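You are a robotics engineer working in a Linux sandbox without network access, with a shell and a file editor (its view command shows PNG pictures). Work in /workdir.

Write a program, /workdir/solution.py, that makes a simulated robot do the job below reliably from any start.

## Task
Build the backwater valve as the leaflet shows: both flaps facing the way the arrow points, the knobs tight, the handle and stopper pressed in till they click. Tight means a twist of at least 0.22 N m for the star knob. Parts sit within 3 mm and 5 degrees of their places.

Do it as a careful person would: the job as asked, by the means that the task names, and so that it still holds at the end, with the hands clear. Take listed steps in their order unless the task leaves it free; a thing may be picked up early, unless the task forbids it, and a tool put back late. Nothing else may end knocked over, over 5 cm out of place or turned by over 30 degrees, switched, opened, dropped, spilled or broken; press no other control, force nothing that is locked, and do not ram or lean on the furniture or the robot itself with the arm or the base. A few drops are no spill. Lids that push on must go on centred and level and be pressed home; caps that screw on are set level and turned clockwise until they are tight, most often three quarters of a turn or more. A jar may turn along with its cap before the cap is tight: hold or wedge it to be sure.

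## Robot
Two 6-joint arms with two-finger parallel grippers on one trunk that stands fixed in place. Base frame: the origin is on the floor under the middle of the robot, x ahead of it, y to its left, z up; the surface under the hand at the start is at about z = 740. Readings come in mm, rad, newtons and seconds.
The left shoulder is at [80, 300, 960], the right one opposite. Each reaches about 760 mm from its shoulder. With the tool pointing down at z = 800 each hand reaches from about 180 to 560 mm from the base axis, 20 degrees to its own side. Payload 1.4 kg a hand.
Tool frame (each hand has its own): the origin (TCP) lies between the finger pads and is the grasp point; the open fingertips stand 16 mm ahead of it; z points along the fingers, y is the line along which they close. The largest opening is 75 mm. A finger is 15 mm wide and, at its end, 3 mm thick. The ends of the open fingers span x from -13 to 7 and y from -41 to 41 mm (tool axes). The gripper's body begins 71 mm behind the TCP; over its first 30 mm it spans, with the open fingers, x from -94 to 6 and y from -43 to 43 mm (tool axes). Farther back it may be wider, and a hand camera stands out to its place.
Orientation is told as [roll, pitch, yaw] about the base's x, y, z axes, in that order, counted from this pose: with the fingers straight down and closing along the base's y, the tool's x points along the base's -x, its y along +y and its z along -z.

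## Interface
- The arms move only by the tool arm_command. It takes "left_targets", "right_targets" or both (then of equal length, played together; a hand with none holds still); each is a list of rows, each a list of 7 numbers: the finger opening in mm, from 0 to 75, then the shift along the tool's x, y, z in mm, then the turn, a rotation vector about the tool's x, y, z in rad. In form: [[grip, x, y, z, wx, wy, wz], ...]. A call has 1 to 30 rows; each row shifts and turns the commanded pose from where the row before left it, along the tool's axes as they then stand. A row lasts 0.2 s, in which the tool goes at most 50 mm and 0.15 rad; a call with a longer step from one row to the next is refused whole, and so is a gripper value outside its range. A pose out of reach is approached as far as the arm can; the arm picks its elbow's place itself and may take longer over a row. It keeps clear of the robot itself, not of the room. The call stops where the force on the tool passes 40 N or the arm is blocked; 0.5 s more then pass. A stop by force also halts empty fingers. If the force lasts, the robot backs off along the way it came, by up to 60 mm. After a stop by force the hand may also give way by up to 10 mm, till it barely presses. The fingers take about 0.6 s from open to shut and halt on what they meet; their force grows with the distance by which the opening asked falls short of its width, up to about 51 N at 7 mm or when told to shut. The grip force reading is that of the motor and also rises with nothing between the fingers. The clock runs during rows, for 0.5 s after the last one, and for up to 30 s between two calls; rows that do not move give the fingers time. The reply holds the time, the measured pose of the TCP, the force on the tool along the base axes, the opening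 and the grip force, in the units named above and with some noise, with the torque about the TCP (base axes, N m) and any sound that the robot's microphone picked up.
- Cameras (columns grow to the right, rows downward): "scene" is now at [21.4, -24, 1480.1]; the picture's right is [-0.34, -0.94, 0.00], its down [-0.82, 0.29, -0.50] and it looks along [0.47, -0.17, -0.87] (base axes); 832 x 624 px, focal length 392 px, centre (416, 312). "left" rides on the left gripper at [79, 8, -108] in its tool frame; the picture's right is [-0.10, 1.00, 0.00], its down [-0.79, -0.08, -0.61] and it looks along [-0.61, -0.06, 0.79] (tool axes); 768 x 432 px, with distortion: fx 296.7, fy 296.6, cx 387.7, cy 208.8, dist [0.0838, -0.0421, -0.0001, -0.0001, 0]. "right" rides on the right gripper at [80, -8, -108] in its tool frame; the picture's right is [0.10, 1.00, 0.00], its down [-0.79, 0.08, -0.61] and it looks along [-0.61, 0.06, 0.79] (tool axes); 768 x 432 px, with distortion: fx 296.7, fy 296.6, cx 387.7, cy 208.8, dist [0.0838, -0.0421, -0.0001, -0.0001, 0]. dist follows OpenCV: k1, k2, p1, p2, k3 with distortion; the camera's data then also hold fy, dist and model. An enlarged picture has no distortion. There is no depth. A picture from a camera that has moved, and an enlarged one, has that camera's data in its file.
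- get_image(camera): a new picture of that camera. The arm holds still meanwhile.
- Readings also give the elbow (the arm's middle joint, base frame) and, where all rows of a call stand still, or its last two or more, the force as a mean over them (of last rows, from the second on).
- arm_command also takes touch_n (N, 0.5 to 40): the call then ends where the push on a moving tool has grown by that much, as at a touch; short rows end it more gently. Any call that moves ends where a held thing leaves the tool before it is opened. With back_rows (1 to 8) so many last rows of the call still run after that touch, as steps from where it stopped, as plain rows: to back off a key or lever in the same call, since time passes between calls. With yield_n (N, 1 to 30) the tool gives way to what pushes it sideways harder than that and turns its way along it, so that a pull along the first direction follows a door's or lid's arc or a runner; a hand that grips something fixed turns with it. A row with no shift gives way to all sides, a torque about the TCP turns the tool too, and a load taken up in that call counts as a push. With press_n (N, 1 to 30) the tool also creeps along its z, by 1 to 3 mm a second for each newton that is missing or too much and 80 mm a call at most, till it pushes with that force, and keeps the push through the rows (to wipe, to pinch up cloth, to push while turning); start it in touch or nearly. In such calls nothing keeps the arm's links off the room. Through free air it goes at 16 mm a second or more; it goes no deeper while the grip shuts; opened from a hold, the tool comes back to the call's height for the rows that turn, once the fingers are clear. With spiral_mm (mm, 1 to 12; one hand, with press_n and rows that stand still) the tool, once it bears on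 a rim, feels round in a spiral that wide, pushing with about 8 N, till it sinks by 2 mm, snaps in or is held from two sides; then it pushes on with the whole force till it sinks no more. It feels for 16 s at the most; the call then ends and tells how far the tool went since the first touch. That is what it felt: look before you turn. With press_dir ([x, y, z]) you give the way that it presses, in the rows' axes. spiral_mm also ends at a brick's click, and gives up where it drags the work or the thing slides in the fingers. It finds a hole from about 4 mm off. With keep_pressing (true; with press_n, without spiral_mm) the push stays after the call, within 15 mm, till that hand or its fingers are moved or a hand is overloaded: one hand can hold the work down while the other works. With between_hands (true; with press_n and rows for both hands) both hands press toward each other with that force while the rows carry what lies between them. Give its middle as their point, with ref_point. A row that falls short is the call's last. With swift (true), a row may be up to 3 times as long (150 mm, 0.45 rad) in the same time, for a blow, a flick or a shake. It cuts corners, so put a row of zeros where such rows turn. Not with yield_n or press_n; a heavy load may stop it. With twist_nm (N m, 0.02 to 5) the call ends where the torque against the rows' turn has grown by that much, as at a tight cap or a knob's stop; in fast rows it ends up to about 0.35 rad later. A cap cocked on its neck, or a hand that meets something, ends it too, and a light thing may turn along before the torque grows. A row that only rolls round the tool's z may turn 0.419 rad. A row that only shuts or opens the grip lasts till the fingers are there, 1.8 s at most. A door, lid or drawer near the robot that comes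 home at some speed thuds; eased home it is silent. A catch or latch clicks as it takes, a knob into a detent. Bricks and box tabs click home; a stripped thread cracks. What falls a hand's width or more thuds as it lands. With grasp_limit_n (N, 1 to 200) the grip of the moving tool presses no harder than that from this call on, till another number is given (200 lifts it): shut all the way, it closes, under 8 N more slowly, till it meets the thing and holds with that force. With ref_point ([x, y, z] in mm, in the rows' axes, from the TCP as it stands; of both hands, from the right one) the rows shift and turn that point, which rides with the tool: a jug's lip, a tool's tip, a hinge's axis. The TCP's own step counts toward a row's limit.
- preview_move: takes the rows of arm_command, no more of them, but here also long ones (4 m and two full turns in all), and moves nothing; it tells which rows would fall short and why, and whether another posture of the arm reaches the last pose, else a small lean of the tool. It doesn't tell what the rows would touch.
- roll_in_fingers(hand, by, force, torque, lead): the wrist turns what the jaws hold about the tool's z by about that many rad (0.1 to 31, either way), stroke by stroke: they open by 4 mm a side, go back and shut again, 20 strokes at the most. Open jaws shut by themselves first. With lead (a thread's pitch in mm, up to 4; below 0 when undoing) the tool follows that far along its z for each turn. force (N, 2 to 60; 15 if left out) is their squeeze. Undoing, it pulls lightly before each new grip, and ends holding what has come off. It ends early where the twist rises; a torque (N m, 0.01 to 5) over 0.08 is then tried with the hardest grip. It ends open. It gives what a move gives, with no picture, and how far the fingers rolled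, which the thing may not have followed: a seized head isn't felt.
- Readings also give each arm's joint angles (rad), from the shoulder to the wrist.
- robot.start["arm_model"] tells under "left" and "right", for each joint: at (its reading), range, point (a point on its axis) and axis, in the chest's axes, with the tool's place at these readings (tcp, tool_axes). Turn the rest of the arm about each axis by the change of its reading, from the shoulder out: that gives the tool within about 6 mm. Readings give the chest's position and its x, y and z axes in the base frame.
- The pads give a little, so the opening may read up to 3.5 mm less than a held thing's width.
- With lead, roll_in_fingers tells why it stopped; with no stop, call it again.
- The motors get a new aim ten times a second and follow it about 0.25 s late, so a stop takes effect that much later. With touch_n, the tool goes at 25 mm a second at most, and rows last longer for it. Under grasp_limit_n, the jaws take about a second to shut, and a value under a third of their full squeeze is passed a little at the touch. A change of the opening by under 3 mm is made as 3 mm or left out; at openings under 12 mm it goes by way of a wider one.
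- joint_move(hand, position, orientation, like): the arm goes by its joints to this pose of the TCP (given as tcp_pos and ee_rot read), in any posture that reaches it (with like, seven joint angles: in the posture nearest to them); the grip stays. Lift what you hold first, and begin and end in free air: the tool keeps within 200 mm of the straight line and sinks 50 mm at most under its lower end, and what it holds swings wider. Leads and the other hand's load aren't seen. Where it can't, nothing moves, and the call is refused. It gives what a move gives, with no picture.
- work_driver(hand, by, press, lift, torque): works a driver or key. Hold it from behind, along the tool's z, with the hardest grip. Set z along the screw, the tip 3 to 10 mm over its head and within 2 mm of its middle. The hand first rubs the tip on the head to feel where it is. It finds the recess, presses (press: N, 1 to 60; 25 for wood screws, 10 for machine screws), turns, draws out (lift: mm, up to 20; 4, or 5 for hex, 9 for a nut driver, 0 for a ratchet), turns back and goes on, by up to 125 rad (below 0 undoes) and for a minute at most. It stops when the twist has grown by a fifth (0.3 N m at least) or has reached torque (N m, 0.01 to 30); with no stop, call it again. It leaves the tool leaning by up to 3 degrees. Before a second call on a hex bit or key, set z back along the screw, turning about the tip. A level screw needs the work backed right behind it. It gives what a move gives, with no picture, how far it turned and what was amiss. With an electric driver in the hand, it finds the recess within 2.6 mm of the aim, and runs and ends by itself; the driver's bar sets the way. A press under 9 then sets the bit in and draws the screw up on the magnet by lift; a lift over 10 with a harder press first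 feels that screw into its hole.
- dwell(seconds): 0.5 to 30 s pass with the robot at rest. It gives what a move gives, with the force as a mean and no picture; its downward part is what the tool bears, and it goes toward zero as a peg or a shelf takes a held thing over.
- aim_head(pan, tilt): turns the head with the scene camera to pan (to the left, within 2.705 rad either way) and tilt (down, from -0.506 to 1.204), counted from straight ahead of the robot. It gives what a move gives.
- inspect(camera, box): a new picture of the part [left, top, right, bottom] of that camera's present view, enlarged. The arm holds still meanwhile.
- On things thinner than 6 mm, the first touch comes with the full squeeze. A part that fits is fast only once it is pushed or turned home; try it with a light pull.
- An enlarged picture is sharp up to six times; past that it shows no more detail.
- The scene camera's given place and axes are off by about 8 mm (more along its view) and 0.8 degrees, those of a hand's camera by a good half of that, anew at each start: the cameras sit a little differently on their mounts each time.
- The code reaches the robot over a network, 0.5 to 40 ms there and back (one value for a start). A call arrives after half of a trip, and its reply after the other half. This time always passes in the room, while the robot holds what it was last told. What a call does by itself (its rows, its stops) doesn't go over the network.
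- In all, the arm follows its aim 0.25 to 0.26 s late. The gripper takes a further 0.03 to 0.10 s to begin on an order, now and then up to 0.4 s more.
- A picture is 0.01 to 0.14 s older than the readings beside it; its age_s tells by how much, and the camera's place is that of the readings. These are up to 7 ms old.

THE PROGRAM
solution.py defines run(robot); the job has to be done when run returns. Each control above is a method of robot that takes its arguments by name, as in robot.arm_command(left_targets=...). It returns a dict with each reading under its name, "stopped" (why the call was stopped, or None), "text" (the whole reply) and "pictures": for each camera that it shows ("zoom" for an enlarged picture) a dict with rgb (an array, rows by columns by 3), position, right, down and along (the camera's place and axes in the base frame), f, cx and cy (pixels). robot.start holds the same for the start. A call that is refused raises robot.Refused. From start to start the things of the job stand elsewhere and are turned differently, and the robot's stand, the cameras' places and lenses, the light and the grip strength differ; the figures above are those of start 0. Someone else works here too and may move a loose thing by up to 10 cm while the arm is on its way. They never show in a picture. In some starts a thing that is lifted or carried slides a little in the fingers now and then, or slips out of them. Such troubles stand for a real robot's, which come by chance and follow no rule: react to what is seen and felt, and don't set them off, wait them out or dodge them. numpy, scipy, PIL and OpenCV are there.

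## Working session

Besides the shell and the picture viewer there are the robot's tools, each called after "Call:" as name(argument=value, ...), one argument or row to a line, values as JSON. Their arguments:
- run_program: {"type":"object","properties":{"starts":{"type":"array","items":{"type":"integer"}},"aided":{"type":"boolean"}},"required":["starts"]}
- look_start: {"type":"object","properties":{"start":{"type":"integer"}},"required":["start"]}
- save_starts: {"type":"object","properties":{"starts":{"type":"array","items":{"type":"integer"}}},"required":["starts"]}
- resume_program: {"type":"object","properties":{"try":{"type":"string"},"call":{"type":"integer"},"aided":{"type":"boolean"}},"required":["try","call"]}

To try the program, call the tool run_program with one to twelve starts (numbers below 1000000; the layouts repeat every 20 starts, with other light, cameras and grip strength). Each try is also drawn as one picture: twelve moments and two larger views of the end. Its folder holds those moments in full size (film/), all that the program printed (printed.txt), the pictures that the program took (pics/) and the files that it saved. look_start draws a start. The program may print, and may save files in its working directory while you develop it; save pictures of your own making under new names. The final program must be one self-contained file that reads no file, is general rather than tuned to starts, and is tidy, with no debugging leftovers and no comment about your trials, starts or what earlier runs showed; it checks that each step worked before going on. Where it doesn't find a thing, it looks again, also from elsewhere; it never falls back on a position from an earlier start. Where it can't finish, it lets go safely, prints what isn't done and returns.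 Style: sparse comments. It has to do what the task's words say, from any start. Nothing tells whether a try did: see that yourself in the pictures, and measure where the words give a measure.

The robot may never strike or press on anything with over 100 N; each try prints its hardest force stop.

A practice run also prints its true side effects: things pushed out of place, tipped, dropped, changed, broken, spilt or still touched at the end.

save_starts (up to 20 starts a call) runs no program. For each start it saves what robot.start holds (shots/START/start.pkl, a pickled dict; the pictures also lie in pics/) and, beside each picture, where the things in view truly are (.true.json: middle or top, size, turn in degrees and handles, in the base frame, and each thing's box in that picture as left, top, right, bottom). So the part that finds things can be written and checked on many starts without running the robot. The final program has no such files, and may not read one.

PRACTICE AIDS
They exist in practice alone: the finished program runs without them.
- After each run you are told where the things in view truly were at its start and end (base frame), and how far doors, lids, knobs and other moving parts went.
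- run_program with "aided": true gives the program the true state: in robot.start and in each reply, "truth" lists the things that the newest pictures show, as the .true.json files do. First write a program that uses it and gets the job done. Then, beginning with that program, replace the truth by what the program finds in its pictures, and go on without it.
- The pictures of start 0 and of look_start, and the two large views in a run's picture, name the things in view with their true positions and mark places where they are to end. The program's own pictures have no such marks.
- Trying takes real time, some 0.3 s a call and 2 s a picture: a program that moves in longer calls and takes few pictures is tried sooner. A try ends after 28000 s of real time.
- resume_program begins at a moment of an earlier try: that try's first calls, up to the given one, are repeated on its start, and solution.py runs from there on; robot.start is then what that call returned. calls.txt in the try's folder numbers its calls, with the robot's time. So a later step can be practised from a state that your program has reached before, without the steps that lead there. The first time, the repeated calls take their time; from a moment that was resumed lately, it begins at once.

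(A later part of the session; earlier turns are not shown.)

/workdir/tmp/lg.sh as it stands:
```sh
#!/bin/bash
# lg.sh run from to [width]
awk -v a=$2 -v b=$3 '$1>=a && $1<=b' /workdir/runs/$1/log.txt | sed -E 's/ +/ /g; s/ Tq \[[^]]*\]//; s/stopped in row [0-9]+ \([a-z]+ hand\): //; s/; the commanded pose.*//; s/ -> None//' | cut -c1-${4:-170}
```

```bash
cd /workdir && grep -nE "PLAN|TROUBLE|clasp|STEP|CHECKPOINT|STOPPED|TEXT|\`gauge|\`examine" runs/027_start0/log.txt | sed -E 's/ +/ /g; s/ Tq \[[^]]*\]//; s/stopped in row [0-9]+ \([a-z]+ hand\): //; s/; the commanded pose.*//; s/ -> None//; s/^[0-9]+://' | cut -c1-210 | head -70
```

```text
 68 140s === CHECKPOINT survey real 147s cpu 31s pics 37 rss 298 MB
 68 140s === STEP steel gate
 69 140s PLAN steel gate 5.4 cpu 2.5: (take left w44([-3,0,123] 30)) (pass <-345.9,38.4,86.3 y158 t70> right w6([0,-41,97] 60)) put <-45.0,-0.0,-90.0 y0 t0>
 77 157s clasp left steel gate w44([-3,0,123] 30) | at [-368.8 35.3 -4. ] lag [ 0.3 0.1 -0.1] open 43.2 F [-0. 1. 0.] 
 80 160s PLAN steel gate 5.4 cpu 1.7: (pass <-345.9,38.4,86.3 y158 t70> right w6([0,-41,97] 60)) put <-45.0,-0.0,-90.0 y0 t0>
 92 189s clasp right steel gate w6([0,-41,97] 60) | at [-340.3 -46.5 152.6] lag [ 0.3 -0.3 -0.6] open 5.8 F [ 0. 0. -1.] 
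 96 204s PLAN steel gate 1.5 cpu 0.0: put <-45.0,-0.0,-90.0 y0 t0>
 103 224s `gauge <-48.6,-6.1,11.0 y1 t2> lead [[-48.0, -68.0, 13.4], [-49.2, 55.9, 8.5], [-49.0, -4.5, 51.0]] true [472.0, -296.0, 962.0] y-90.0 t5 
 109 228s `gauge <-45.2,0.1,8.1 y-0 t0> lead [[-45.4, -61.9, 8.5], [-44.9, 62.1, 7.7], [-45.1, 0.3, 48.1]] true [475.0, -300.0, 958.0] y-90.0 t3 
 111 231s STOPPED the force on the tool changed by as much as was asked
 113 235s STOPPED the force on the tool changed by as much as was asked
 115 242s STOPPED the force on the tool changed by as much as was asked
 118 247s STOPPED the force on the tool changed by as much as was asked
 121 247s `gauge <-47.8,-9.5,-96.8 y-0 t3> lead [[-47.8, -71.4, -94.3], [-47.8, 52.5, -99.2], [-46.7, -7.9, -56.8]] true [470.0, -298.0, 856.0] y-90.0 t1 
 129 256s `gauge <-43.3,-4.0,6.7 y0 t1> lead [[-43.2, -66.0, 7.5], [-43.5, 58.0, 5.9], [-43.9, -3.5, 46.7]] true [475.0, -298.0, 960.0] y-90.0 t2 
 133 258s `gauge <-44.8,-0.1,7.4 y0 t0> lead [[-44.6, -62.1, 7.5], [-44.9, 61.9, 7.3], [-45.0, -0.1, 47.4]] true [478.0, -297.0, 961.0] y-90.0 t2 
 163 365s STOPPED the force on the tool changed by as much as was asked
 169 387s STOPPED the force on the tool changed by as much as was asked
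 170 388s STOPPED the force on the tool changed by as much as was asked
 173 388s `gauge <-37.4,-26.2,-93.2 y-1 t6> lead [[-38.6, -87.9, -87.2], [-36.3, 35.5, -99.1], [-38.1, -22.4, -53.4]] true [472.0, -303.0, 920.0] y-91.0 t51 
 181 397s `gauge <-45.9,-1.9,9.1 y0 t0> lead [[-45.7, -63.9, 9.5], [-46.1, 60.1, 8.7], [-45.9, -1.7, 49.1]] true [484.0, -296.0, 1023.0] y-90.0 t56 
 186 400s `gauge <-44.2,0.4,8.7 y-0 t0> lead [[-44.5, -61.6, 8.6], [-44.0, 62.4, 8.9], [-44.2, 0.3, 48.7]] true [485.0, -298.0, 1023.0] y-90.0 t57 
 190 402s `gauge <-44.7,0.2,8.6 y-0 t0> lead [[-44.8, -61.8, 8.5], [-44.6, 62.2, 8.7], [-44.7, 0.1, 48.6]] true [485.0, -297.0, 1022.0] y-90.0 t57 
 195 411s STOPPED the force on the tool changed by as much as was asked
 198 411s `gauge <-45.7,3.2,-75.0 y-0 t0> lead [[-46.0, -58.8, -75.0], [-45.4, 65.2, -75.0], [-45.7, 3.2, -35.0]] true [489.0, -297.0, 941.0] y-90.0 t57 
 207 434s `examine -> True 
 207 434s === CHECKPOINT steel gate done real 470s cpu 51s pics 76 rss 298 MB
 207 434s === STEP black gate
 208 434s PLAN black gate 5.4 cpu 1.9: (take left w44([-4,0,124] 38)) (pass <-345.9,38.4,86.3 y158 t70> right w6([0,-41,97] 60)) put <25.0,0.0,-90.0 y0 t0>
 217 452s clasp left black gate w44([-4,0,124] 38) | at [-333.9 94.1 -5.6] lag [ 1. 0.4 -0.3] open 43.2 F [-1. 1. 1.] 
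 219 453s PLAN black gate 5.4 cpu 1.8: (pass <-345.9,38.4,86.3 y158 t70> right w6([0,-41,97] 60)) put <25.0,0.0,-90.0 y0 t0>
 232 483s clasp right black gate w6([0,-41,97] 60) | at [-338. -47. 158.4] lag [ 0.3 -0.1 -0.2] open 5.5 F [-0. -0. -0.] 
 236 497s PLAN black gate 1.5 cpu 0.0: put <25.0,0.0,-90.0 y0 t0>
 243 518s `gauge <23.0,-2.2,15.5 y0 t1> lead [[23.3, -64.2, 16.7], [22.8, 59.8, 14.4], [22.8, -1.5, 55.5]] true [477.0, -366.0, 970.0] y-90.0 t1 
 250 523s `gauge <23.1,2.5,10.9 y1 t1> lead [[24.6, -59.5, 10.5], [21.5, 64.5, 11.2], [23.5, 2.3, 50.9]] true [478.0, -368.0, 963.0] y-90.0 t1 
 254 524s `gauge <25.5,2.2,8.2 y-2 t0> lead [[23.7, -59.8, 8.6], [27.3, 64.2, 7.9], [25.6, 2.4, 48.2]] true [476.0, -370.0, 960.0] y-91.0 t1 
 258 526s `gauge <23.6,0.8,6.7 y-0 t0> lead [[23.4, -61.2, 6.7], [23.7, 62.8, 6.8], [23.6, 0.8, 46.7]] true [473.0, -368.0, 959.0] y-90.0 t1 
 262 531s STOPPED the force on the tool changed by as much as was asked
 265 536s STOPPED the force on the tool changed by as much as was asked
 267 544s STOPPED the force on the tool changed by as much as was asked
 269 551s STOPPED the force on the tool changed by as much as was asked
 271 559s STOPPED the force on the tool changed by as much as was asked
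 278 564s `gauge <26.7,3.4,10.8 y-1 t1> lead [[25.2, -58.6, 10.2], [28.1, 65.4, 11.3], [27.0, 3.1, 50.8]] true [476.0, -370.0, 966.0] y-90.0 t4 
 282 566s `gauge <23.8,2.6,10.1 y1 t1> lead [[24.5, -59.4, 9.5], [23.2, 64.6, 10.7], [24.0, 2.2, 50.1]] true [473.0, -368.0, 963.0] y-88.0 t4 
 288 570s `gauge <25.8,0.5,8.6 y0 t1> lead [[26.1, -61.5, 8.0], [25.6, 62.5, 9.3], [25.8, 0.0, 48.6]] true [471.0, -369.0, 962.0] y-89.0 t3 
 291 574s STOPPED the force on the tool changed by as much as was asked
 294 579s STOPPED the force on the tool changed by as much as was asked
 296 586s STOPPED the force on the tool changed by as much as was asked
 298 594s STOPPED the force on the tool changed by as much as was asked
 300 602s STOPPED the force on the tool changed by as much as was asked
 307 606s `gauge <25.2,2.9,11.1 y0 t1> lead [[25.2, -59.1, 10.0], [25.1, 64.9, 12.2], [25.1, 2.2, 51.1]] true [473.0, -368.0, 964.0] y-89.0 t4 
 311 608s `gauge <25.3,1.7,9.2 y0 t1> lead [[25.4, -60.3, 8.3], [25.1, 63.6, 10.2], [25.3, 1.0, 49.2]] true [471.0, -369.0, 963.0] y-89.0 t3 
 316 611s `gauge <24.5,0.4,7.8 y0 t1> lead [[24.9, -61.6, 7.2], [24.1, 62.4, 8.3], [24.5, 0.0, 47.8]] true [471.0, -368.0, 961.0] y-89.0 t2 
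 320 616s STOPPED the force on the tool changed by as much as was asked
 323 621s STOPPED the force on the tool changed by as much as was asked
 325 628s STOPPED the force on the tool changed by as much as was asked
 327 636s STOPPED the force on the tool changed by as much as was asked
 329 644s STOPPED the force on the tool changed by as much as was asked
 336 649s `gauge <24.4,2.3,9.7 y-0 t1> lead [[24.4, -59.7, 8.8], [24.5, 64.3, 10.7], [24.3, 1.7, 49.7]] true [472.0, -367.0, 964.0] y-89.0 t3 
 341 652s `gauge <23.7,1.4,8.8 y0 t1> lead [[24.2, -60.6, 8.0], [23.1, 63.4, 9.5], [23.6, 0.9, 48.8]] true [471.0, -367.0, 963.0] y-89.0 t2 
 345 653s `gauge <25.6,-0.5,7.7 y-0 t0> lead [[25.6, -62.5, 7.4], [25.7, 61.5, 8.0], [25.7, -0.7, 47.7]] true [470.0, -369.0, 962.0] y-90.0 t1 
 352 663s STOPPED the force on the tool changed by as much as was asked
 354 670s STOPPED the force on the tool changed by as much as was asked
 358 689s TROUBLE in put : the black gate does not go in
 363 705s PLAN black gate 1.5 cpu 0.0: put <25.0,0.0,-90.0 y0 t0>
 368 721s `gauge <29.6,2.7,19.7 y-1 t3> lead [[29.0, -59.2, 16.7], [30.1, 64.6, 22.7], [29.3, 0.7, 59.6]] true [469.0, -371.0, 975.0] y-91.0 t3 
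 373 725s `gauge <25.2,-0.5,7.4 y0 t0> lead [[25.2, -62.5, 7.7], [25.2, 61.5, 7.2], [25.1, -0.4, 47.4]] true [469.0, -367.0, 963.0] y-90.0 t0 
 376 726s `gauge <24.8,0.2,8.4 y-0 t0> lead [[24.8, -61.8, 8.5], [24.9, 62.2, 8.3], [24.9, 0.2, 48.4]] true [470.0, -366.0, 964.0] y-90.0 t1 
 379 728s `gauge <24.9,0.3,8.5 y-0 t0> lead [[24.9, -61.7, 8.6], [24.9, 62.3, 8.5], [24.9, 0.3, 48.5]] true [470.0, -366.0, 964.0] y-90.0 t1 
 384 736s STOPPED the force on the tool changed by as much as was asked
```

View /workdir/runs/027_start0/film.png

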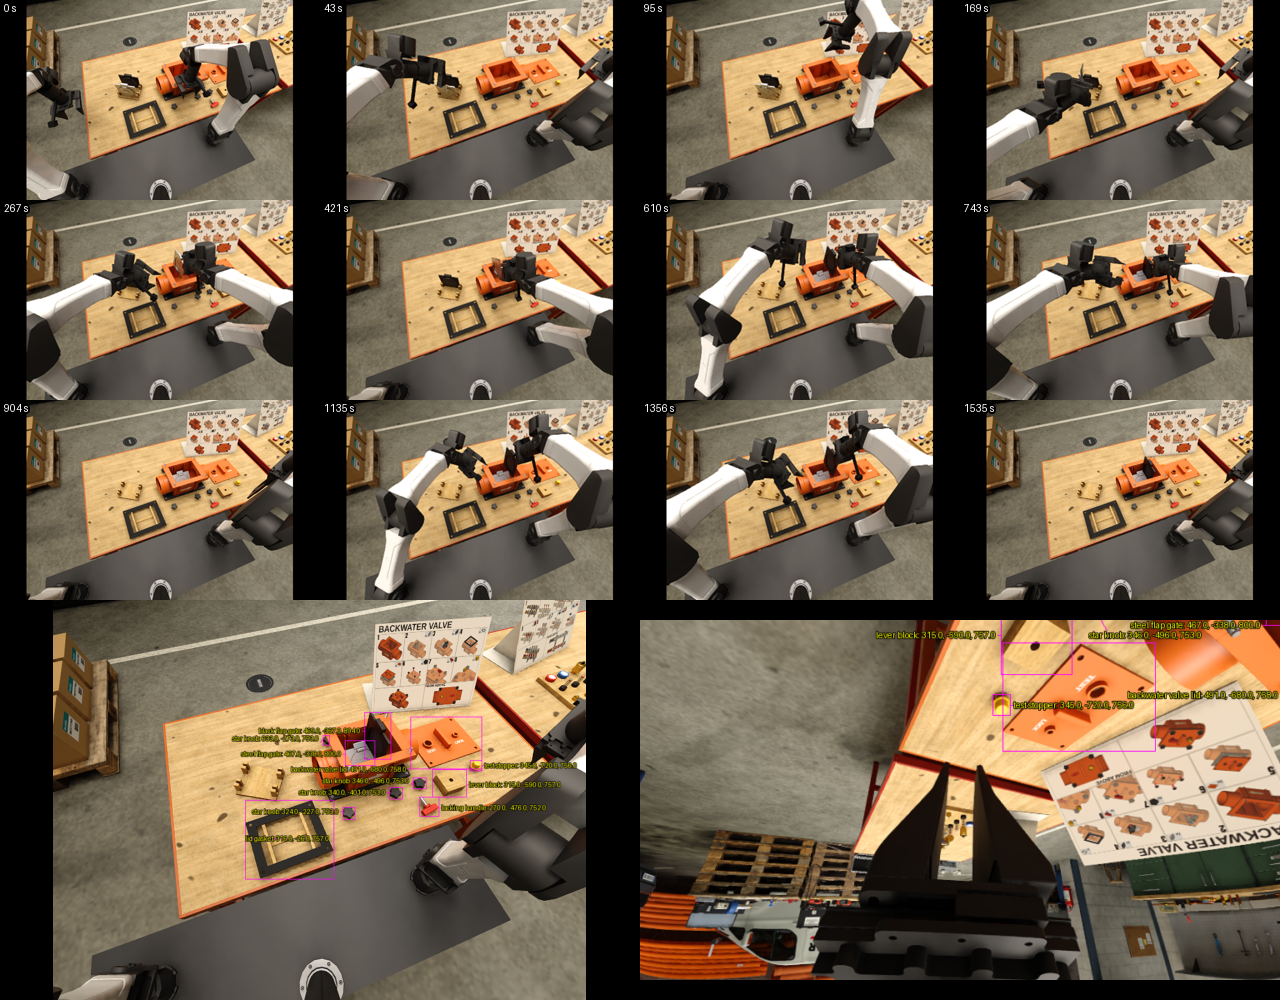

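```bash
cd /workdir && tmp/lg.sh 027_start0 96 207 185 | grep -v "settle" | head -130
```

```text
 96 204s L travel [ 1.2 -0.3 1.7 1.2 0. 0. ] | at [-883. -319.3 197. ] lag [-2. 1.1 2.1] open 63.4 F [-0. -1. 0.] cpu 1.9
 96 204s PLAN steel gate 1.5 cpu 0.0: put <-45.0,-0.0,-90.0 y0 t0>
 98 215s R travel <-45.0,-52.3,125.1 y-90 t120> | at [-46.4 -56. 115.8] lag [-3.3 1.4 -9.6] open 5.8 F [-1. -1. 1.] 
 98 215s post_watcher right (<-45.0,-0.0,22.0 y0 t0> <-45.0,-0.0,8.0 y0 t0> <-45.0,-0.0,-90.0 y0 t0>) [..]
 100 224s L travel [-0.78 0.4 1.66 0.18 0.24 -1.37] 40 | at [-206.7 -81.1 104. ] lag [2.3 0.6 1.5] open 63.4 F [-1. -0. 0.] 
 100 224s `post_watcher -> left cpu 1.7
 100 224s gauge right [..] left
 101 224s ~ set_by_valve BODY sup 0.89 n 159 moved [-0.3 -0.3 0.1 0.1 -0.4 -0.1]
 102 224s ~ set_by_valve BODY sup 0.93 n 264 moved [-0.2 -0.2 -0. -0. -0. -0. ]
 102 224s ~ gauge GATE sup 0.76 n 423 moved [ 8.3 0.1 -1.8 0. 3.1 0.1]
 102 224s ~ gauge GATE sup 0.76 n 422 moved [ 8.5 -0.1 -1.9 0. 3.1 0.2]
 103 224s ~ gauge GATE sup 0.60 n 263 moved [ 1.5 2.6 0.4 -0.5 0.1 0.4]
 103 224s `gauge <-48.6,-6.1,11.0 y1 t2> lead [[-48.0, -68.0, 13.4], [-49.2, 55.9, 8.5], [-49.0, -4.5, 51.0]] true [472.0, -296.0, 962.0] y-90.0 t5 
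 103 224s line_up right <-45.0,-0.0,8.0 y0 t0> [..] left
 104 226s R glide <-45.0,-53.2,110.1 y-90 t120> 40 | at [-46.3 -56.2 102. ] lag [-2.5 1.4 -8.4] open 5.8 F [0. 2. 0.] 
 106 228s gauge right [..] left
 107 228s ~ set_by_valve BODY sup 0.88 n 166 moved [-0.2 2.5 -0.5 -0.4 -0.3 0.4]
 108 228s ~ set_by_valve BODY sup 0.92 n 268 moved [ 0. -0. -0. 0. -0. 0.]
 108 228s ~ gauge GATE sup 0.76 n 417 moved [ 6.8 -0. -2.2 0.2 2.9 0.1]
 108 228s ~ gauge GATE sup 0.76 n 417 moved [ 6.8 -0. -2.2 0.1 2.9 0.1]
 109 228s ~ gauge GATE sup 0.66 n 261 moved [ 0.7 2.6 0.3 -0.5 0.3 0.2]
 109 228s `gauge <-45.2,0.1,8.1 y-0 t0> lead [[-45.4, -61.9, 8.5], [-44.9, 62.1, 7.7], [-45.1, 0.3, 48.1]] true [475.0, -300.0, 958.0] y-90.0 t3 
 109 228s lower right <-45.0,-0.0,-90.0 y0 t0> 25
 110 230s R glide <-45.0,-53.6,103.3 y-90 t120> 20 touch_n=14 | at [-45.5 -52.4 105.9] lag [1.1 0.5 2.6] open 5.8 F [-10. 1. 6.] 
 111 231s STOPPED the force on the tool changed by as much as was asked
 111 231s R glide <-45.0,-53.6,96.2 y-90 t120> 20 touch_n=14 -> the force on the tool changed by as much as was asked; the | at [-45.1 -56.6 100.2] lag [-2.9 0.1 -0.1] open 5.8 F [ 0. -
 112 233s R glide <-45.0,-53.6,83.8 y-90 t120> 20 touch_n=14 | at [-46.6 -56. 84.3] lag [-2.3 1.6 0.3] open 5.8 F [ 1. -0. -0.] 
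 113 235s STOPPED the force on the tool changed by as much as was asked
 113 235s R glide <-45.0,-53.6,58.7 y-90 t120> 20 touch_n=14 -> the force on the tool changed by as much as was asked; the | at [-46.5 -56.9 70.5] lag [-3.2 1.5 -0.1] open 5.8 F [-2. 0.
 113 235s work_in right <-45.0,-0.0,-90.0 y0 t0> 2.50
 114 240s send {} | at [-46.6 -58.5 65.2] lag [3. 1.7 7. ] open 5.8 F [ 5. 0. -0.]
 115 242s STOPPED the force on the tool changed by as much as was asked
 115 242s R glide <-45.0,-53.6,57.5 y-90 t120> 20 touch_n=14 -> the force on the tool changed by as much as was asked; the | at [-46.2 -58.8 58.1] lag [-0. 1.3 0.1] open 5.8 F [-4. 0. 2
 116 243s R glide <-45.0,-53.6,47.2 y-90 t120> 20 touch_n=14 | at [-46.6 -59.7 40.7] lag [-5.6 1.6 -6.9] open 5.8 F [-8. 1. 3.] 
 117 245s R glide <-45.0,-53.6,23.7 y-90 t120> 20 touch_n=14 | at [-46.8 -61.1 14.7] lag [-6.9 1.8 -9.4] open 5.8 F [-4. -0. 0.] 
 118 247s STOPPED the force on the tool changed by as much as was asked
 118 247s R glide <-45.0,-53.6,11.2 y-90 t120> 20 touch_n=14 -> the force on the tool changed by as much as was asked; the | at [-46.3 -61.8 6.2] lag [-7.7 1.3 -5.4] open 5.8 F [-2. 0. 
 118 247s `lower -> True 
 118 247s gauge right [..] left
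 119 247s ~ set_by_valve BODY sup 0.84 n 299 moved [-2.5 1.6 -0.1 -0.6 0.3 0.2]
 120 247s ~ set_by_valve BODY sup 0.74 n 380 moved [-0.3 1.3 1.6 -0. 0.3 -0.1]
 120 247s ~ gauge GATE sup 0.78 n 198 moved [ 7.5 -0.6 -2.6 0.1 -1.3 0.1]
 120 247s ~ gauge GATE sup 0.79 n 201 moved [ 7.7 -0.8 -2.7 0.1 -1.4 0.2]
 121 247s ~ gauge GATE sup 0.41 n 143 moved [ 0.3 0.6 0.2 0.8 -0. -0.1]
 121 247s `gauge <-47.8,-9.5,-96.8 y-0 t3> lead [[-47.8, -71.4, -94.3], [-47.8, 52.5, -99.2], [-46.7, -7.9, -56.8]] true [470.0, -298.0, 856.0] y-90.0 t1 
 122 252s R glide <-45.0,-53.6,112.1 y-90 t120> 30 touch_n=20 | at [-46.8 -60.3 103.9] lag [-5.9 1.6 -8.8] open 5.8 F [ 1. -1. -0.] 
 122 252s line_up right <-45.0,-0.0,8.0 y0 t0> [..] left
 123 253s R glide <-45.0,-53.6,109.1 y-90 t120> 40 | at [-46.8 -59.7 102.7] lag [-5.5 1.7 -6.9] open 5.8 F [ 2. -1. 0.] 
 126 256s gauge right [..] left
 127 256s ~ set_by_valve BODY sup 0.88 n 163 moved [ 2.3 0.3 -0.5 0.8 -0.5 -0.1]
 128 256s ~ set_by_valve BODY sup 0.91 n 270 moved [ 0.4 -0.3 -0.4 0. -0.1 0.1]
 128 256s ~ gauge GATE sup 0.74 n 415 moved [ 7.5 -0.3 -2.9 -0.1 -2.3 0.2]
 128 256s ~ gauge GATE sup 0.74 n 415 moved [ 7.6 -0.4 -3. -0.1 -2.3 0.3]
 129 256s ~ gauge GATE sup 0.38 n 242 moved [-0.5 1.5 0.3 -0.1 -0.2 -0.3]
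 129 256s `gauge <-43.3,-4.0,6.7 y0 t1> lead [[-43.2, -66.0, 7.5], [-43.5, 58.0, 5.9], [-43.9, -3.5, 46.7]] true [475.0, -298.0, 960.0] y-90.0 t2 
 130 258s R glide <-45.0,-53.6,109.1 y-90 t120> 40 | at [-44.8 -53.8 108.1] lag [-0.2 -0.3 -1. ] open 5.8 F [-0. -0. 0.] 
 130 258s gauge right [..] left
 131 258s ~ set_by_valve BODY sup 0.90 n 163 moved [-0.2 -0.3 -0.4 0.1 -0.1 -0. ]
 132 258s ~ set_by_valve BODY sup 0.92 n 270 moved [ 0.2 -0.3 -0.3 -0. -0.1 0.1]
 132 258s ~ gauge GATE sup 0.75 n 411 moved [ 7.2 -0.2 -2.9 -0.1 -2.3 0.2]
 132 258s ~ gauge GATE sup 0.75 n 410 moved [ 7.3 -0.2 -2.9 -0.1 -2.3 0.2]
 133 258s ~ gauge GATE sup 0.39 n 247 moved [-0.5 1.6 0.4 -0.1 -0.2 -0.3]
 133 258s `gauge <-44.8,-0.1,7.4 y0 t0> lead [[-44.6, -62.1, 7.5], [-44.9, 61.9, 7.3], [-45.0, -0.1, 47.4]] true [478.0, -297.0, 961.0] y-90.0 t2 
 133 258s lower right <-45.0,-0.0,-90.0 y0 t0> 25
 134 260s R glide <-45.0,-53.6,102.5 y-90 t120> 20 touch_n=14 | at [-44.8 -52.8 103. ] lag [ 0.8 -0.2 0.5] open 5.8 F [-0. 0. -0.] 
 135 261s R glide <-45.0,-53.6,93.3 y-90 t120> 20 touch_n=14 | at [-45.4 -50.5 98. ] lag [2.8 0.4 4.9] open 5.8 F [ 0. -0. 0.] 
 135 261s work_in right <-45.0,-0.0,-90.0 y0 t0> 2.50
 136 267s send {} | at [-43.5 -52.3 98.9] lag [ 8.5 -1.4 12. ] open 5.8 F [ 0. -0. 0.]
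 137 268s R glide <-45.0,-53.6,93.0 y-90 t120> 20 touch_n=14 | at [-43.7 -49.8 98.3] lag [ 3.5 -1.3 5.5] open 5.8 F [-1. 0. 0.] 
 137 268s work_in right <-45.0,-0.0,-90.0 y0 t0> 5.00
 138 274s send {} | at [-41.9 -58.5 92.1] lag [10.6 -3. 16.2] open 5.8 F [-1. -0. 0.]
 139 276s R glide <-45.0,-53.6,84.3 y-90 t120> 20 touch_n=14 | at [-43.4 -49.8 88.9] lag [ 3.5 -1.6 4.9] open 5.8 F [1. 0. 0.] 
 139 276s work_in right <-45.0,-0.0,-90.0 y0 t0> 2.50
 140 282s send {} | at [-42.2 -53. 89.2] lag [ 7.9 -2.7 11.5] open 5.8 F [-0. -1. 0.]
 141 283s R glide <-45.0,-53.6,83.0 y-90 t120> 20 touch_n=14 | at [-43.5 -49.7 88.1] lag [ 3.5 -1.5 5.3] open 5.8 F [-0. 0. -1.] 
 141 283s work_in right <-45.0,-0.0,-90.0 y0 t0> 5.00
 142 289s send {} | at [-43. -60.3 79. ] lag [ 9.1 -1.9 12.9] open 5.8 F [ 1. -1. 1.]
 143 291s R glide <-45.0,-53.6,70.5 y-90 t120> 20 touch_n=14 | at [-45.1 -49.1 76. ] lag [4.1 0.1 5.8] open 5.8 F [-1. -0. 0.] 
 143 291s work_in right <-45.0,-0.0,-90.0 y0 t0> 2.50
 144 297s send {} | at [-43.9 -53. 76.8] lag [ 8. -1. 11.5] open 5.8 F [-3. -1. 0.]
 145 298s R glide <-45.0,-53.6,70.5 y-90 t120> 20 touch_n=14 | at [-44.8 -49.6 75.7] lag [ 3.6 -0.2 5.4] open 5.8 F [-2. -1. -1.] 
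 145 298s work_in right <-45.0,-0.0,-90.0 y0 t0> 5.00
 146 304s send {} | at [-42.8 -58.4 67.8] lag [11.2 -1.9 14.1] open 5.8 F [-1. -2. 1.]
 147 306s R glide <-45.0,-53.6,59.9 y-90 t120> 20 touch_n=14 | at [-43.9 -47.6 67. ] lag [ 5.5 -1. 7.5] open 5.8 F [-2. -0. 0.] 
 147 306s work_in right <-45.0,-0.0,-90.0 y0 t0> 2.50
 148 312s send {} | at [-42.9 -53.2 66.9] lag [ 7.9 -1.9 10.3] open 5.8 F [-2. -0. 1.]
 149 313s R glide <-45.0,-53.6,60.6 y-90 t120> 20 touch_n=14 | at [-44.7 -47.8 67.1] lag [ 5.3 -0.2 6.8] open 5.8 F [-1. -0. 1.] 
 149 313s work_in right <-45.0,-0.0,-90.0 y0 t0> 5.00
 150 319s send {} | at [-41.7 -55.5 62. ] lag [14. -3.1 16.7] open 5.8 F [-1. -1. 3.]
 151 321s R glide <-45.0,-53.6,54.6 y-90 t120> 20 touch_n=14 | at [-43.5 -46.1 62.1] lag [ 7. -1.5 7.9] open 5.8 F [-6. -1. 5.] 
 151 321s work_in right <-45.0,-0.0,-90.0 y0 t0> 2.50
 152 327s send {} | at [-42.9 -52.5 62.2] lag [ 8.7 -2. 10.2] open 5.8 F [-2. -2. 1.]
 153 328s R glide <-45.0,-53.6,55.8 y-90 t120> 20 touch_n=14 | at [-44. -47.4 62.5] lag [ 5.8 -0.9 7. ] open 5.8 F [-2. 0. 1.] 
 153 328s work_in right <-45.0,-0.0,-90.0 y0 t0> 5.00
 154 334s send {} | at [-40.3 -52.6 60.8] lag [16.7 -4.5 20.4] open 5.8 F [-2. 0. 2.]
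 155 336s R glide <-45.0,-53.6,54.1 y-90 t120> 20 touch_n=14 | at [-42.4 -46.7 61.4] lag [ 6.3 -2.6 7.7] open 5.8 F [-4. -0. 1.] 
 155 336s work_in right <-45.0,-0.0,-90.0 y0 t0> 2.50
 156 342s send {} | at [-44.4 -52.4 61.5] lag [ 8.8 -0.4 10.4] open 5.8 F [ 0. -1. 1.]
 157 343s R glide <-45.0,-53.6,55.4 y-90 t120> 20 touch_n=14 | at [-45.3 -47.3 61.5] lag [5.9 0.4 6.5] open 5.8 F [-5. -0. 2.] 
 157 343s work_in right <-45.0,-0.0,-90.0 y0 t0> 5.00
 158 349s send {} | at [-41.7 -55.2 56.6] lag [14.4 -3.1 16.9] open 5.8 F [-1. -1. 4.]
 159 351s R glide <-45.0,-53.6,49.2 y-90 t120> 20 touch_n=14 | at [-43.5 -45.7 57.3] lag [ 7.3 -1.4 8.6] open 5.8 F [-9. 0. 5.] 
 159 351s work_in right <-45.0,-0.0,-90.0 y0 t0> 2.50
 160 357s send {} | at [-42.8 -51.9 57.1] lag [ 9.4 -2.1 9.8] open 5.8 F [-2. -0. 3.]
 161 358s R glide <-45.0,-53.6,50.8 y-90 t120> 20 touch_n=14 | at [-42.9 -47.1 57.8] lag [ 6. -2.1 7.4] open 5.8 F [-6. 0. 3.] 
 161 358s work_in right <-45.0,-0.0,-90.0 y0 t0> 5.00
 162 364s send {} | at [-41. -56.1 51. ] lag [13.7 -3.8 14.9] open 5.8 F [-1. -1. 1.]
 163 365s STOPPED the force on the tool changed by as much as was asked
 163 365s R glide <-45.0,-53.6,43.3 y-90 t120> 20 touch_n=14 -> the force on the tool changed by as much as was asked; the | at [-40.7 -54.1 51.1] lag [-0.7 -4.3 7.8] open 5.8 F [-1. 1.
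 163 365s work_in right <-45.0,-0.0,-90.0 y0 t0> 2.50
 164 371s send {} | at [-40.7 -63.5 48.5] lag [-1.6 -4.3 9.3] open 5.8 F [-5. 0. 4.]
 165 372s R glide <-45.0,-53.6,39.2 y-90 t120> 20 touch_n=14 | at [-40.6 -56.7 47.7] lag [-3.2 -4.4 8.5] open 5.8 F [-12. -0. 8.] 
 165 372s work_in right <-45.0,-0.0,-90.0 y0 t0> 2.50
 166 378s send {} | at [-41.1 -61.4 47. ] lag [ 0.4 -3.8 11.9] open 5.8 F [-6. -1. 4.]
 167 380s R glide <-45.0,-53.6,38.1 y-90 t120> 20 touch_n=14 | at [-41.1 -57.4 46.1] lag [-3.8 -3.9 7.9] open 5.8 F [-15. -1. 8.] 
 167 380s work_in right <-45.0,-0.0,-90.0 y0 t0> 5.00
 168 386s send {} | at [-39.5 -76.9 26.5] lag [-5.5 -5.6 3.4] open 5.8 F [ 0. 0. -1.]
 169 387s STOPPED the force on the tool changed by as much as was asked
 169 387s R glide <-45.0,-53.6,13.8 y-90 t120> 20 touch_n=14 -> the force on the tool changed by as much as was asked; the | at [-39.6 -72.7 15.2] lag [-3.2 -5.4 -6.8] open 5.8 F [-3. 1
 170 388s STOPPED the force on the tool changed by as much as was asked
 170 388s R glide <-45.0,-53.6,11.1 y-90 t120> 20 touch_n=14 -> the force on the tool changed by as much as was asked; the | at [-40.6 -71.5 14.4] lag [-4. -4.4 -6.2] open 5.8 F [2. 1. 
 170 388s `lower -> True 
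 170 388s gauge right [..] left
 171 388s ~ set_by_valve BODY sup 0.79 n 536 moved [-1.7 0.5 1.8 -0. 0.2 0.2]
 172 388s ~ set_by_valve BODY sup 0.62 n 390 moved [ 0.3 0.7 0.5 -0.2 0.2 -0.1]
 172 388s ~ gauge GATE sup 0.15 n 225 moved [ 0.3 0.5 -3.2 0.5 -2.3 0.6]
 172 388s ~ gauge GATE sup 0.15 n 233 moved [ 1.8 -0.1 -3.9 -0. -4.9 1. ]
 173 388s ~ gauge GATE sup 0.30 n 142 moved [ 0.2 0.5 -4.2 0.5 -4.2 1.4]
 173 388s `gauge <-37.4,-26.2,-93.2 y-1 t6> lead [[-38.6, -87.9, -87.2], [-36.3, 35.5, -99.1], [-38.1, -22.4, -53.4]] true [472.0, -303.0, 920.0] y-91.0 t51 
 174 394s R glide <-45.0,-53.6,112.1 y-90 t120> 30 touch_n=20 | at [-40.6 -63.4 97.6] lag [ -9.1 -4.5 -15. ] open 5.8 F [-0. -0. 0.] 
```

```bash
cd /workdir && cat src/vis.py
```

```text
# ---------------------------------------------------------------- shapes

class Shape:
    """A thing as convex solids (for sight lines and clearance) and the edges that a camera can see on it."""

    def __init__(self):
        self.solids, self.corners, self.lines, self.tubes = [], [], [], []

    def hull(self, points, frame=None):
        p = np.asarray(points, float) if frame is None else apply(frame, points)
        self.solids.append(np.unique(ConvexHull(p).equations.round(6), axis=0))
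        self.corners.append(p)
        return self

    def solid(self, outline, z0, z1, frame=None):
        return self.hull([(x, y, z) for x, y in outline for z in (z0, z1)], frame)

    def path(self, points, frame=None, closed=False):
        p = np.asarray(points, float) if frame is None else apply(frame, points)
        self.lines += list(zip(p, np.roll(p, -1, 0)))[:len(p) - (not closed)]
        return self

    def loop(self, outline, z, frame=None):
        return self.path(np.c_[outline, np.full(len(outline), z)], frame, True)

    def box(self, x0, x1, y0, y1, z0, z1, edges=True):
        o = rectangle(x0, x1, y0, y1)
        if edges:
            self.loop(o, z0).loop(o, z1)
            for x, y in o:
                self.path([(x, y, z0), (x, y, z1)])
        return self.solid(o, z0, z1)

    def ring(self, x, y, r, z, frame=None):
        return self.loop(circle(x, y, r * 1.002, 40), z, frame)

    def drum(self, x, y, r, z0, z1, frame=None, rings=(0, 1), sides=True):
        for k in rings:
            self.ring(x, y, r, (z0, z1)[k], frame)
        if sides:
            ends = np.array([(x, y, z0), (x, y, z1)], float)
            self.tubes.append((*(ends if frame is None else apply(frame, ends)), r))
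        return self.solid(circle(x, y, r, 12), z0, z1, frame)

    def add(self, other, T=np.eye(4), edges=True):
        self.solids += [s @ inv(T) for s in other.solids]
        self.corners += [apply(T, p) for p in other.corners]
        if edges:
            self.lines += [(apply(T, a), apply(T, b)) for a, b in other.lines]
            self.tubes += [(apply(T, a), apply(T, b), r) for a, b, r in other.tubes]
        return self

    def planes(self):
        return np.concatenate(self.solids), np.cumsum([0] + [len(s) for s in self.solids[:-1]])

    def cloud(self):
        """Points about a centimetre apart all over the surface."""
        points = list(self.corners)
        for p in self.corners:
            for tri in p[ConvexHull(p).simplices]:
                n = int(np.linalg.norm(tri - np.roll(tri, 1, 0), axis=1).max() / 6) + 1
                points.append(np.array([(i, j, n - i - j) for i in range(n + 1) for j in range(n + 1 - i)]) @ tri / n)
        points, corners = np.concatenate(points), sum(map(len, self.corners))
        points = points[np.union1d(np.unique(np.floor(points / 12), axis=0, return_index=True)[1], range(corners))]
        return points[self.distance(points) > -1]

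    def bounds(self):
        p = np.concatenate(self.corners)
        return p.min(0), p.max(0)

    def distance(self, P):
        planes, first = self.planes
        return np.maximum.reduceat(P @ planes[:, :3].T + planes[:, 3], first, axis=1).min(1)

    def clearance(self, P, radius=0.0, within=60.0):
        low, high = self.bounds
        near = np.maximum(low - P, P - high).max(1) < within + radius
        return min(within, (self.distance(P[near]) - (radius * np.ones(len(P)))[near]).min()) if near.any() else within

    def hides(self, P, eye, grow=-0.4):
        hidden = np.zeros(len(P), bool)
        if not self.solids:
            return hidden
        low, high = self.bounds
        rays = P - eye
        near = (np.linalg.norm(np.cross(rays, (low + high) / 2 - eye), axis=1)
                < (np.linalg.norm(high - low) / 2 + 8) * np.linalg.norm(rays, axis=1))
        planes, first = self.planes
        for some in batches(np.flatnonzero(near), 1000):
            a = P[some] @ planes[:, :3].T + (planes[:, 3] - grow)
            slope = planes[:, :3] @ eye + (planes[:, 3] - grow) - a
            slope[np.abs(slope) < 1e-9] = 1e-9
            t = -a / slope
            enter = np.maximum.reduceat(np.where(slope < 0, t, 0.0), first, axis=1)
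            leave = np.minimum.reduceat(np.where(slope > 0, t, 1.0), first, axis=1)
            hidden[some] = (np.maximum(enter, 0) < np.minimum(leave, 1)).any(1)
        return hidden

    def segments(self, eye):
        lines = list(self.lines)
        for a, b, r in self.tubes:
            axis = unit(b - a)
            v = eye - a - axis * ((eye - a) @ axis)
            c = r / np.linalg.norm(v)
            if c < 1:
                for s in (-1, 1):
                    o = r * (c * unit(v) + s * math.sqrt(1 - c * c) * np.cross(axis, unit(v)))
                    lines.append((a + o, b + o))
        return np.array(lines)

    def samples(self, eye, step):
        """Points and directions along the edges seen from eye, step apart in angle."""
        L = self.segments(eye)
        D = L[:, 1] - L[:, 0]
        ray = L.mean(1) - eye
        total = np.r_[0, np.cumsum(np.linalg.norm(np.cross(D, ray), axis=1) / (ray * ray).sum(1) + 1e-9)]
        at = np.arange(step / 2, total[-1], max(step, total[-1] / 2500))
        k = np.searchsorted(total, at) - 1
        P = L[k, 0] + D[k] * ((at - total[k]) / (total[k + 1] - total[k]))[:, None]
        seen = ~self.hides(P, eye)
        return P[seen], (D / np.linalg.norm(D, axis=1)[:, None])[k][seen]


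def rectangle(x0, x1, y0, y1):
    return np.array([(x0, y0), (x1, y0), (x1, y1), (x0, y1)], float)


def circle(x, y, r, n):
    a = np.arange(n) * 2 * math.pi / n
    return np.c_[x + r * np.cos(a), y + r * np.sin(a)]


# ---------------------------------------------------------------- pictures and edge fitting

AT_REST = (10, 10, 0.4, 0.004, 0.004, 0.1)


def camera_pose(picture):
    u, _, vt = np.linalg.svd(np.c_[picture["right"], picture["down"], picture["along"]])
    return pose(picture["position"], u @ vt)


def colour_masks(rgb):
    """The parts' colours, told against the wood of the bench."""
    c, wood = np.log(cv2.GaussianBlur(rgb.astype(np.float32), (0, 0), 0.8) + 12), vec(0.18, 0.34, 5.4)
    tint = np.stack([c[..., 0] - c[..., 1], c[..., 1] - c[..., 2], c.max(2)], -1)
    near = (np.abs(tint - wood) < (0.13, 0.17, 0.3)).all(2)
    redder, yellower, lighter = np.moveaxis(tint - (np.median(tint[near], 0) if near.mean() > 0.02 else wood), 2, 0)
    wood = (np.abs(redder) < 0.12) & (np.abs(yellower) < 0.15) & (lighter > -0.45)
    return {"wood": wood, "other": ~wood,
            "dark": (redder < 0.25) & (lighter < -0.55) & (yellower < np.clip(-0.4 - 0.55 * lighter, -0.1, 0.3)),
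            "red": (redder > 0.4) & (yellower < 0.45 * redder - 0.22) & (lighter > -1.1),
            "orange": (redder > 0.12) & (yellower > -0.25) & (yellower < redder + 0.3) & ((lighter > -0.35) | (redder > 0.45)),
            "yellow": (yellower > np.maximum(0.3, 2 * redder + 0.2)) & (lighter > -0.8),
            "white": (yellower < -0.13) & (redder < 0.02) & (lighter > -0.4)}


def patches(mask, opening=3):
    """The pixels of each connected patch."""
    labels = ndimage.label(cv2.morphologyEx(mask.astype(np.uint8), cv2.MORPH_OPEN, np.ones((opening, opening))))[0]
    return [(np.argwhere(labels[box] == k + 1) + [s.start for s in box])[:, ::-1] for k, box in enumerate(ndimage.find_objects(labels))]


class View:
    """A picture without distortion, the camera's pose, and what stands in the way."""

    def __init__(self, picture, T=None):
        self.T = camera_pose(picture) if T is None else T
        self.f, self.c = float(picture["f"]), vec(picture["cx"], picture["cy"]) - 0.5
        self.rgb = np.ascontiguousarray(picture["rgb"])
        self.size = vec(*self.rgb.shape[1::-1])
        if picture.get("dist") is not None:
            K = np.array([[self.f, 0, self.c[0]], [0, picture["fy"], self.c[1]], [0, 0, 1]])
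            self.rgb = cv2.undistort(self.rgb, K, np.array(picture["dist"], float), None, K * [[1], [1], [1]])
            self.free = cv2.undistort(np.full(self.rgb.shape[:2], 255, np.uint8), K, np.array(picture["dist"], float)) > 250
        else:
            self.free = np.ones(self.rgb.shape[:2], bool)
        tone = np.log(cv2.GaussianBlur(self.rgb.astype(np.float32), (0, 0), 0.8) + 25.0)
        self.tone = (tone @ np.array([[0.5, 0.9, 0.5], [0.5, -0.9, 0.5], [0.3, 0, -1.0]])).astype(np.float32)
        self.blocks, self.maps = {}, {}

    def without(self, *names):
        view = copy.copy(self)
        view.blocks = {name: block for name, block in self.blocks.items() if name not in names}
        return view

    def project(self, P):
        Q = apply(inv(self.T), P)
        return self.c + self.f * Q[..., :2] / np.maximum(Q[..., 2:], 1e-3)

    def ray(self, uv):
        uv = np.asarray(uv, float)
        return np.concatenate([(uv - self.c) / self.f, np.ones(uv.shape[:-1] + (1,))], -1) @ self.T[:3, :3].T

    def on_plane(self, uv, z):
        d = self.ray(uv)
        return self.T[:3, 3] + d * (z - self.T[2, 3]) / d[..., 2:]

    def inside(self, uv, border=3):
        return ((uv > border) & (uv < self.size - 1 - border)).all(-1)

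    def sees(self, P):
        uv = self.project(P)
        ok = self.inside(uv) & (apply(inv(self.T), P)[:, 2] > 15)
        ok[ok] = self.free[uv[ok, 1].astype(int), uv[ok, 0].astype(int)]
        for shape, T, grow in self.blocks.values():
            ok[ok] = ~shape.hides(apply(inv(T), P[ok]), apply(inv(T), self.T[:3, 3]), grow)
        return ok

    def edges_of(self, shape, T, spacing=5.0):
        P, D = shape.samples(apply(inv(T), self.T[:3, 3]), spacing / self.f)
        W = apply(T, P)
        ok = self.sees(W)
        P, W, D = P[ok], W[ok], D[ok] @ T[:3, :3].T
        uv = self.project(W)
        along = self.project(W + 0.1 * D) - uv
        along /= np.linalg.norm(along, axis=1)[:, None] + 1e-12
        return P, uv, along[:, ::-1] * (1, -1)

    def pixels(self, point, mm):
        return mm * self.f / np.linalg.norm(point - self.T[:3, 3])

    def doubt(self, W):
        """Variance (px) to give each edge point for the errors that neighbouring points share."""
        return len(W) / 30 * (0.1 + self.pixels(W.mean(0), 0.15) ** 2)

    def information(self, shape, T, centre):
        """What this view would tell about the shape's pose."""
        P, _, normal = self.edges_of(shape, T, 4.0)
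        if len(P) < 12:
            return np.zeros((6, 6))
        J = jacobian(self, apply(T, P), normal, centre)
        return J.T @ J / (1 + self.doubt(apply(T, P)))

    def pick(self, image, uv):
        m = uv.astype(np.float32)
        return cv2.remap(image, m[..., 0], m[..., 1], cv2.INTER_LINEAR, borderMode=cv2.BORDER_REPLICATE)

    def nearness(self, radius):
        """For eight directions, at half size: how strong an edge of that direction lies within about radius pixels."""
        if 0 not in self.maps:
            gx, gy = (cv2.Sobel(self.tone, cv2.CV_32F, k, 1 - k, ksize=3) / 4 for k in (1, 0))
            c, s = (cv2.GaussianBlur(m.sum(2), (0, 0), 1.2) for m in (gx * gx - gy * gy, 2 * gx * gy))
            size, angle = strength(1.2 * np.sqrt(np.hypot(c, s))), np.arctan2(s, c) / 2
            self.maps[0] = [cv2.dilate(size * (np.abs(wrap(angle - k * math.pi / 8, math.pi)) < 0.3), np.ones((2, 2)), anchor=(0, 0))[::2, ::2]
                            for k in range(8)]
        if radius not in self.maps:
            disc = cv2.getStructuringElement(cv2.MORPH_ELLIPSE, (radius // 3 * 2 + 1,) * 2)
            maps = [cv2.GaussianBlur(cv2.dilate(m, disc), (0, 0), radius / 4) for m in self.maps[0]]
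            self.maps[radius] = np.array([m - 0.7 * cv2.GaussianBlur(m, (0, 0), 2 * radius) for m in maps])
        return self.maps[radius]

    def colour(self, name):
        if name not in self.maps:
            self.maps.update(colour_masks(self.rgb))
        return self.maps[name]

    def share(self, shape, T, colour):
        """How much of the shape is in sight, and how much of that has this colour."""
        W = apply(T, shape.cloud)
        seen = self.sees(W)
        u, v = self.project(W[seen]).round().astype(int).T
        return seen.mean(), cv2.dilate(self.colour(colour).astype(np.uint8), np.ones((5, 5)))[v, u].sum() / max(len(u), 1)

    def floor(self, z):
        """Where every fourth pixel meets this level, and whether nothing known hides that point."""
        uv = np.stack(np.meshgrid(*(np.arange(1.5, n, 4) for n in self.size)), -1)
        W, seen = self.on_plane(uv, z), self.ray(uv)[..., 2] < -0.05
        seen[seen] = self.sees(W[seen])
        return W, seen

    def whole(self, mask):
        return cv2.resize(mask.astype(np.uint8), None, fx=4, fy=4, interpolation=cv2.INTER_NEAREST)[:int(self.size[1]), :int(self.size[0])] > 0

    def contrast(self, uv, normal, reach):
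        """Colour change across each edge point, at whole pixel offsets from -reach to reach."""
        line = uv[:, None] + normal[:, None] * np.arange(-reach - 1, reach + 2)[None, :, None]
        side = (normal[:, ::-1] * (1, -1))[:, None]
        tone = sum(self.pick(self.tone, line + side * s) for s in (-1.5, 0, 1.5)) / 3
        return np.linalg.norm(tone[:, 2:] - tone[:, :-2], axis=2)


def strength(g):
    return g * g / (g * g + 0.1 ** 2)


def jacobian(view, W, normal, centre):
    R = view.T[:3, :3]
    Q = (W - view.T[:3, 3]) @ R
    g = (np.c_[normal, -(normal * Q[:, :2]).sum(1) / Q[:, 2]] * (view.f / Q[:, 2:])) @ R.T
    return np.c_[g, np.cross(W - centre, g)]


class Fit:
    def __init__(self, T, support=0.0, count=0, info=np.zeros((6, 6)), centre=np.zeros(3)):
        self.T, self.support, self.count, self.info, self.centre = T, support, count, info, centre

    def spread(self):
        """Covariance (mm, rad) of the pose about its centre."""
        return np.linalg.inv(self.info + np.diag([1e-4] * 3 + [1.0] * 3))


def stiffness(sizes, R=np.eye(3)):
    """The information matrix for errors of these sizes along and about the axes R; a matrix stays as it is."""
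    A, sizes = np.kron(np.eye(2), R), np.asarray(sizes, float)
    return sizes if sizes.ndim == 2 else A @ np.diag(1 / sizes ** 2) @ A.T


def fit_edges(shape, T, views, loose, reach=12, centre=None, prior=None, spacing=5.0):
    """Moves the shape till its edges lie on those in the views; loose is how far it may be off from the prior."""
    centre = T[:3, 3].copy() if centre is None else centre
    prior = T if prior is None else prior
    stiff, anchor = stiffness(loose), apply(inv(T), centre)
    for width in [r for r in (40, 28, 18, 12, 8, 5, 3) if r <= reach] + [3]:
        found = []
        for view in views:
            P, uv, normal = view.edges_of(shape, T, spacing)
            if len(P):
                g = view.contrast(uv, normal, width + 1)
                a, b, c = g[:, :-2], g[:, 1:-1], g[:, 2:]
                score = np.where((b >= a) & (b > c), strength(b) * np.sqrt(b / (g.max(1, keepdims=True) + 1e-6)), 0)
                at = np.arange(-width, width + 1) + np.clip(0.5 * (a - c) / np.minimum(a - 2 * b + c, -1e-6), -0.5, 0.5)
                found.append((view, P, normal, (uv * normal).sum(1)[:, None] + at, score))
        if sum(len(f[1]) for f in found) < 12:
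            return Fit(T)
        for sigma in width * vec(0.7, 0.5, 0.35, 0.25):
            centre = apply(T, anchor)
            info, pull, good = np.zeros((6, 6)), np.zeros(6), []
            for view, P, normal, at, score in found:
                W = apply(T, P)
                off = at - (view.project(W) * normal).sum(1)[:, None]
                like = score * np.exp(-0.5 * (off / sigma) ** 2)
                w = like / (like.sum(1, keepdims=True) + 0.1) / (4 * sigma * sigma + view.doubt(W))
                J = jacobian(view, W, normal, centre)
                info += J.T @ (J * w.sum(1)[:, None])
                pull += J.T @ (w * off).sum(1)
                good.append((score * np.exp(-0.5 * (off / 1.5) ** 2)).max(1))
            T = twisted(T, np.linalg.solve(info + stiff, pull + stiff @ twist_between(T, prior, centre)), centre)
    good = np.concatenate(good)
    return Fit(T, float(good.mean()), len(good), info, centre)


def edge_score(maps, u, v, normal):
    direction = np.round(np.arctan2(normal[:, 1], normal[:, 0]) * 8 / math.pi).astype(int) % 8
    u, v = (np.clip(c / 2 + 0.25, 0, n - 1).astype(int) for c, n in ((u, maps.shape[2]), (v, maps.shape[1])))
    return maps[direction, v, u].mean(-1)


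def likely_poses(shape, T, view, stiff, centre, keep):
    """Twists of the shape, within what stiff allows, that bring its edges near those in the picture."""
    P, uv, normal = view.edges_of(shape, T, 5.0)
    if len(P) < 12:
        return []
    pick, rng = np.linspace(0, len(P) - 1, min(len(P), 160)).astype(int), np.random.default_rng(0)
    W, uv, normal = apply(T, P[pick]), uv[pick], normal[pick]
    Ju, Jv, J = (jacobian(view, W, n, centre) for n in (np.tile((1.0, 0), (len(W), 1)), np.tile((0, 1.0), (len(W), 1)), normal))
    metric, spread = J.T @ J / len(J), np.linalg.inv(stiff)
    sizes = np.sqrt(np.abs(np.linalg.eigvals(spread @ metric)))
    radius = next((r for r in (2, 3, 4, 6, 8, 12) if np.prod(np.maximum(2.5 * sizes / r, 1)) < 500), 16)

    def scores(x):
        return edge_score(view.nearness(radius), uv[:, 0] + x @ Ju.T, uv[:, 1] + x @ Jv.T, normal) - 0.004 * ((x @ stiff) * x).sum(-1)

    def distinct(x, count):
        x, chosen = x[np.argsort(-scores(x))[:400]], []
        while len(x) and len(chosen) < count:
            chosen.append(x[0])
            x = x[(((x - x[0]) @ metric) * (x - x[0])).sum(1) > 1.5 * radius ** 2]
        return np.array(chosen)

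    x = distinct(np.r_[np.zeros((1, 6)), 1.25 * rng.normal(size=(5000, 6)) @ np.linalg.cholesky(spread).T], 16)
    for radius in [r for r in (16, 12, 8, 6, 4, 3, 3, 2) if r <= radius]:
        near = x[:, None] + rng.normal(size=(len(x), 100, 6)) @ np.linalg.cholesky(np.linalg.inv(2 * stiff + 4 * metric / radius ** 2)).T
        near[:, 0] = x
        x = near[np.arange(len(x)), scores(near).argmax(1)]
    return distinct(x, keep)


def find_edges(shape, T, views, loose, centre=None, keep=3, spacing=5.0):
    """The best of the fits that begin at the likely poses in the first view."""
    centre, stiff = apply(T, sum(shape.bounds) / 2) if centre is None else centre, stiffness(loose)
    fits = [fit_edges(shape, twisted(T, x, centre), views, stiff, 8, centre + x[:3], T, spacing)
            for x in likely_poses(shape, T, views[0], stiff, centre, keep)]

    def merit(fit):
        x = twist_between(T, fit.T, centre)
        return fit.support - 0.004 * x @ stiff @ x

    return max(fits, key=merit, default=Fit(T, centre=centre))


def sweep(shape, rests, view, seen, centre, radius, keep=5):
    """Tries a shape's rests at all turns and places within the radius, against the pixels seen; returns the best fits."""
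    size, scale = np.linalg.norm((shape.bounds[1] - shape.bounds[0])[:2]) / 2, view.pixels(centre, 1.0)
    reach = next((r for r in (2, 3, 4, 6, 8, 12) if 11 * r > max(radius, 0.8 * size) * scale), 16)
    step, bare = reach / scale, view.without(*view.blocks)
    grid = vec(*itertools.product(range(-30, 31), range(-30, 31), [0])) * step
    grid, maps, found = grid[np.linalg.norm(grid, axis=1) <= radius + step / 2], view.nearness(reach) * seen[::2, ::2], []
    facing = math.atan2(*(centre - view.T[:3, 3])[1::-1]) - math.pi / 2
    middle = sum(shape.bounds) / 2
    for rest, period in rests:
        under = view.on_plane(view.project(centre), apply(rest, middle)[2]) * (1, 1, 0)
        for yaw in np.linspace(-period / 2, period / 2, int(period * size / step / 1.2) + 1, endpoint=False):
            T = pose(under, rz(facing + yaw)) @ rest
            P, _, normal = bare.edges_of(shape, T, 3.0)
            if len(P) > 11:
                some = np.linspace(0, len(P) - 1, min(len(P), 120)).astype(int)
                score = edge_score(maps, *np.moveaxis(view.project(apply(T, P[some]) + grid[:, None]), 2, 0), normal[some])
                found.append((score.max(), shifted(T, grid[score.argmax()])))
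    chosen, corners = [], np.concatenate(shape.corners)
    for _, T in sorted(found, key=lambda f: -f[0]):
        if len(chosen) < keep and all(np.abs(apply(T, corners) - apply(other, corners)).max() > 2.5 * step for other in chosen):
            chosen.append(T)
    fits = [fit_edges(shape, T, [view], AT_REST, min(12, 2 * reach), apply(T, middle), spacing=3) for T in chosen]
    return sorted(fits, key=lambda fit: -fit.support)
```

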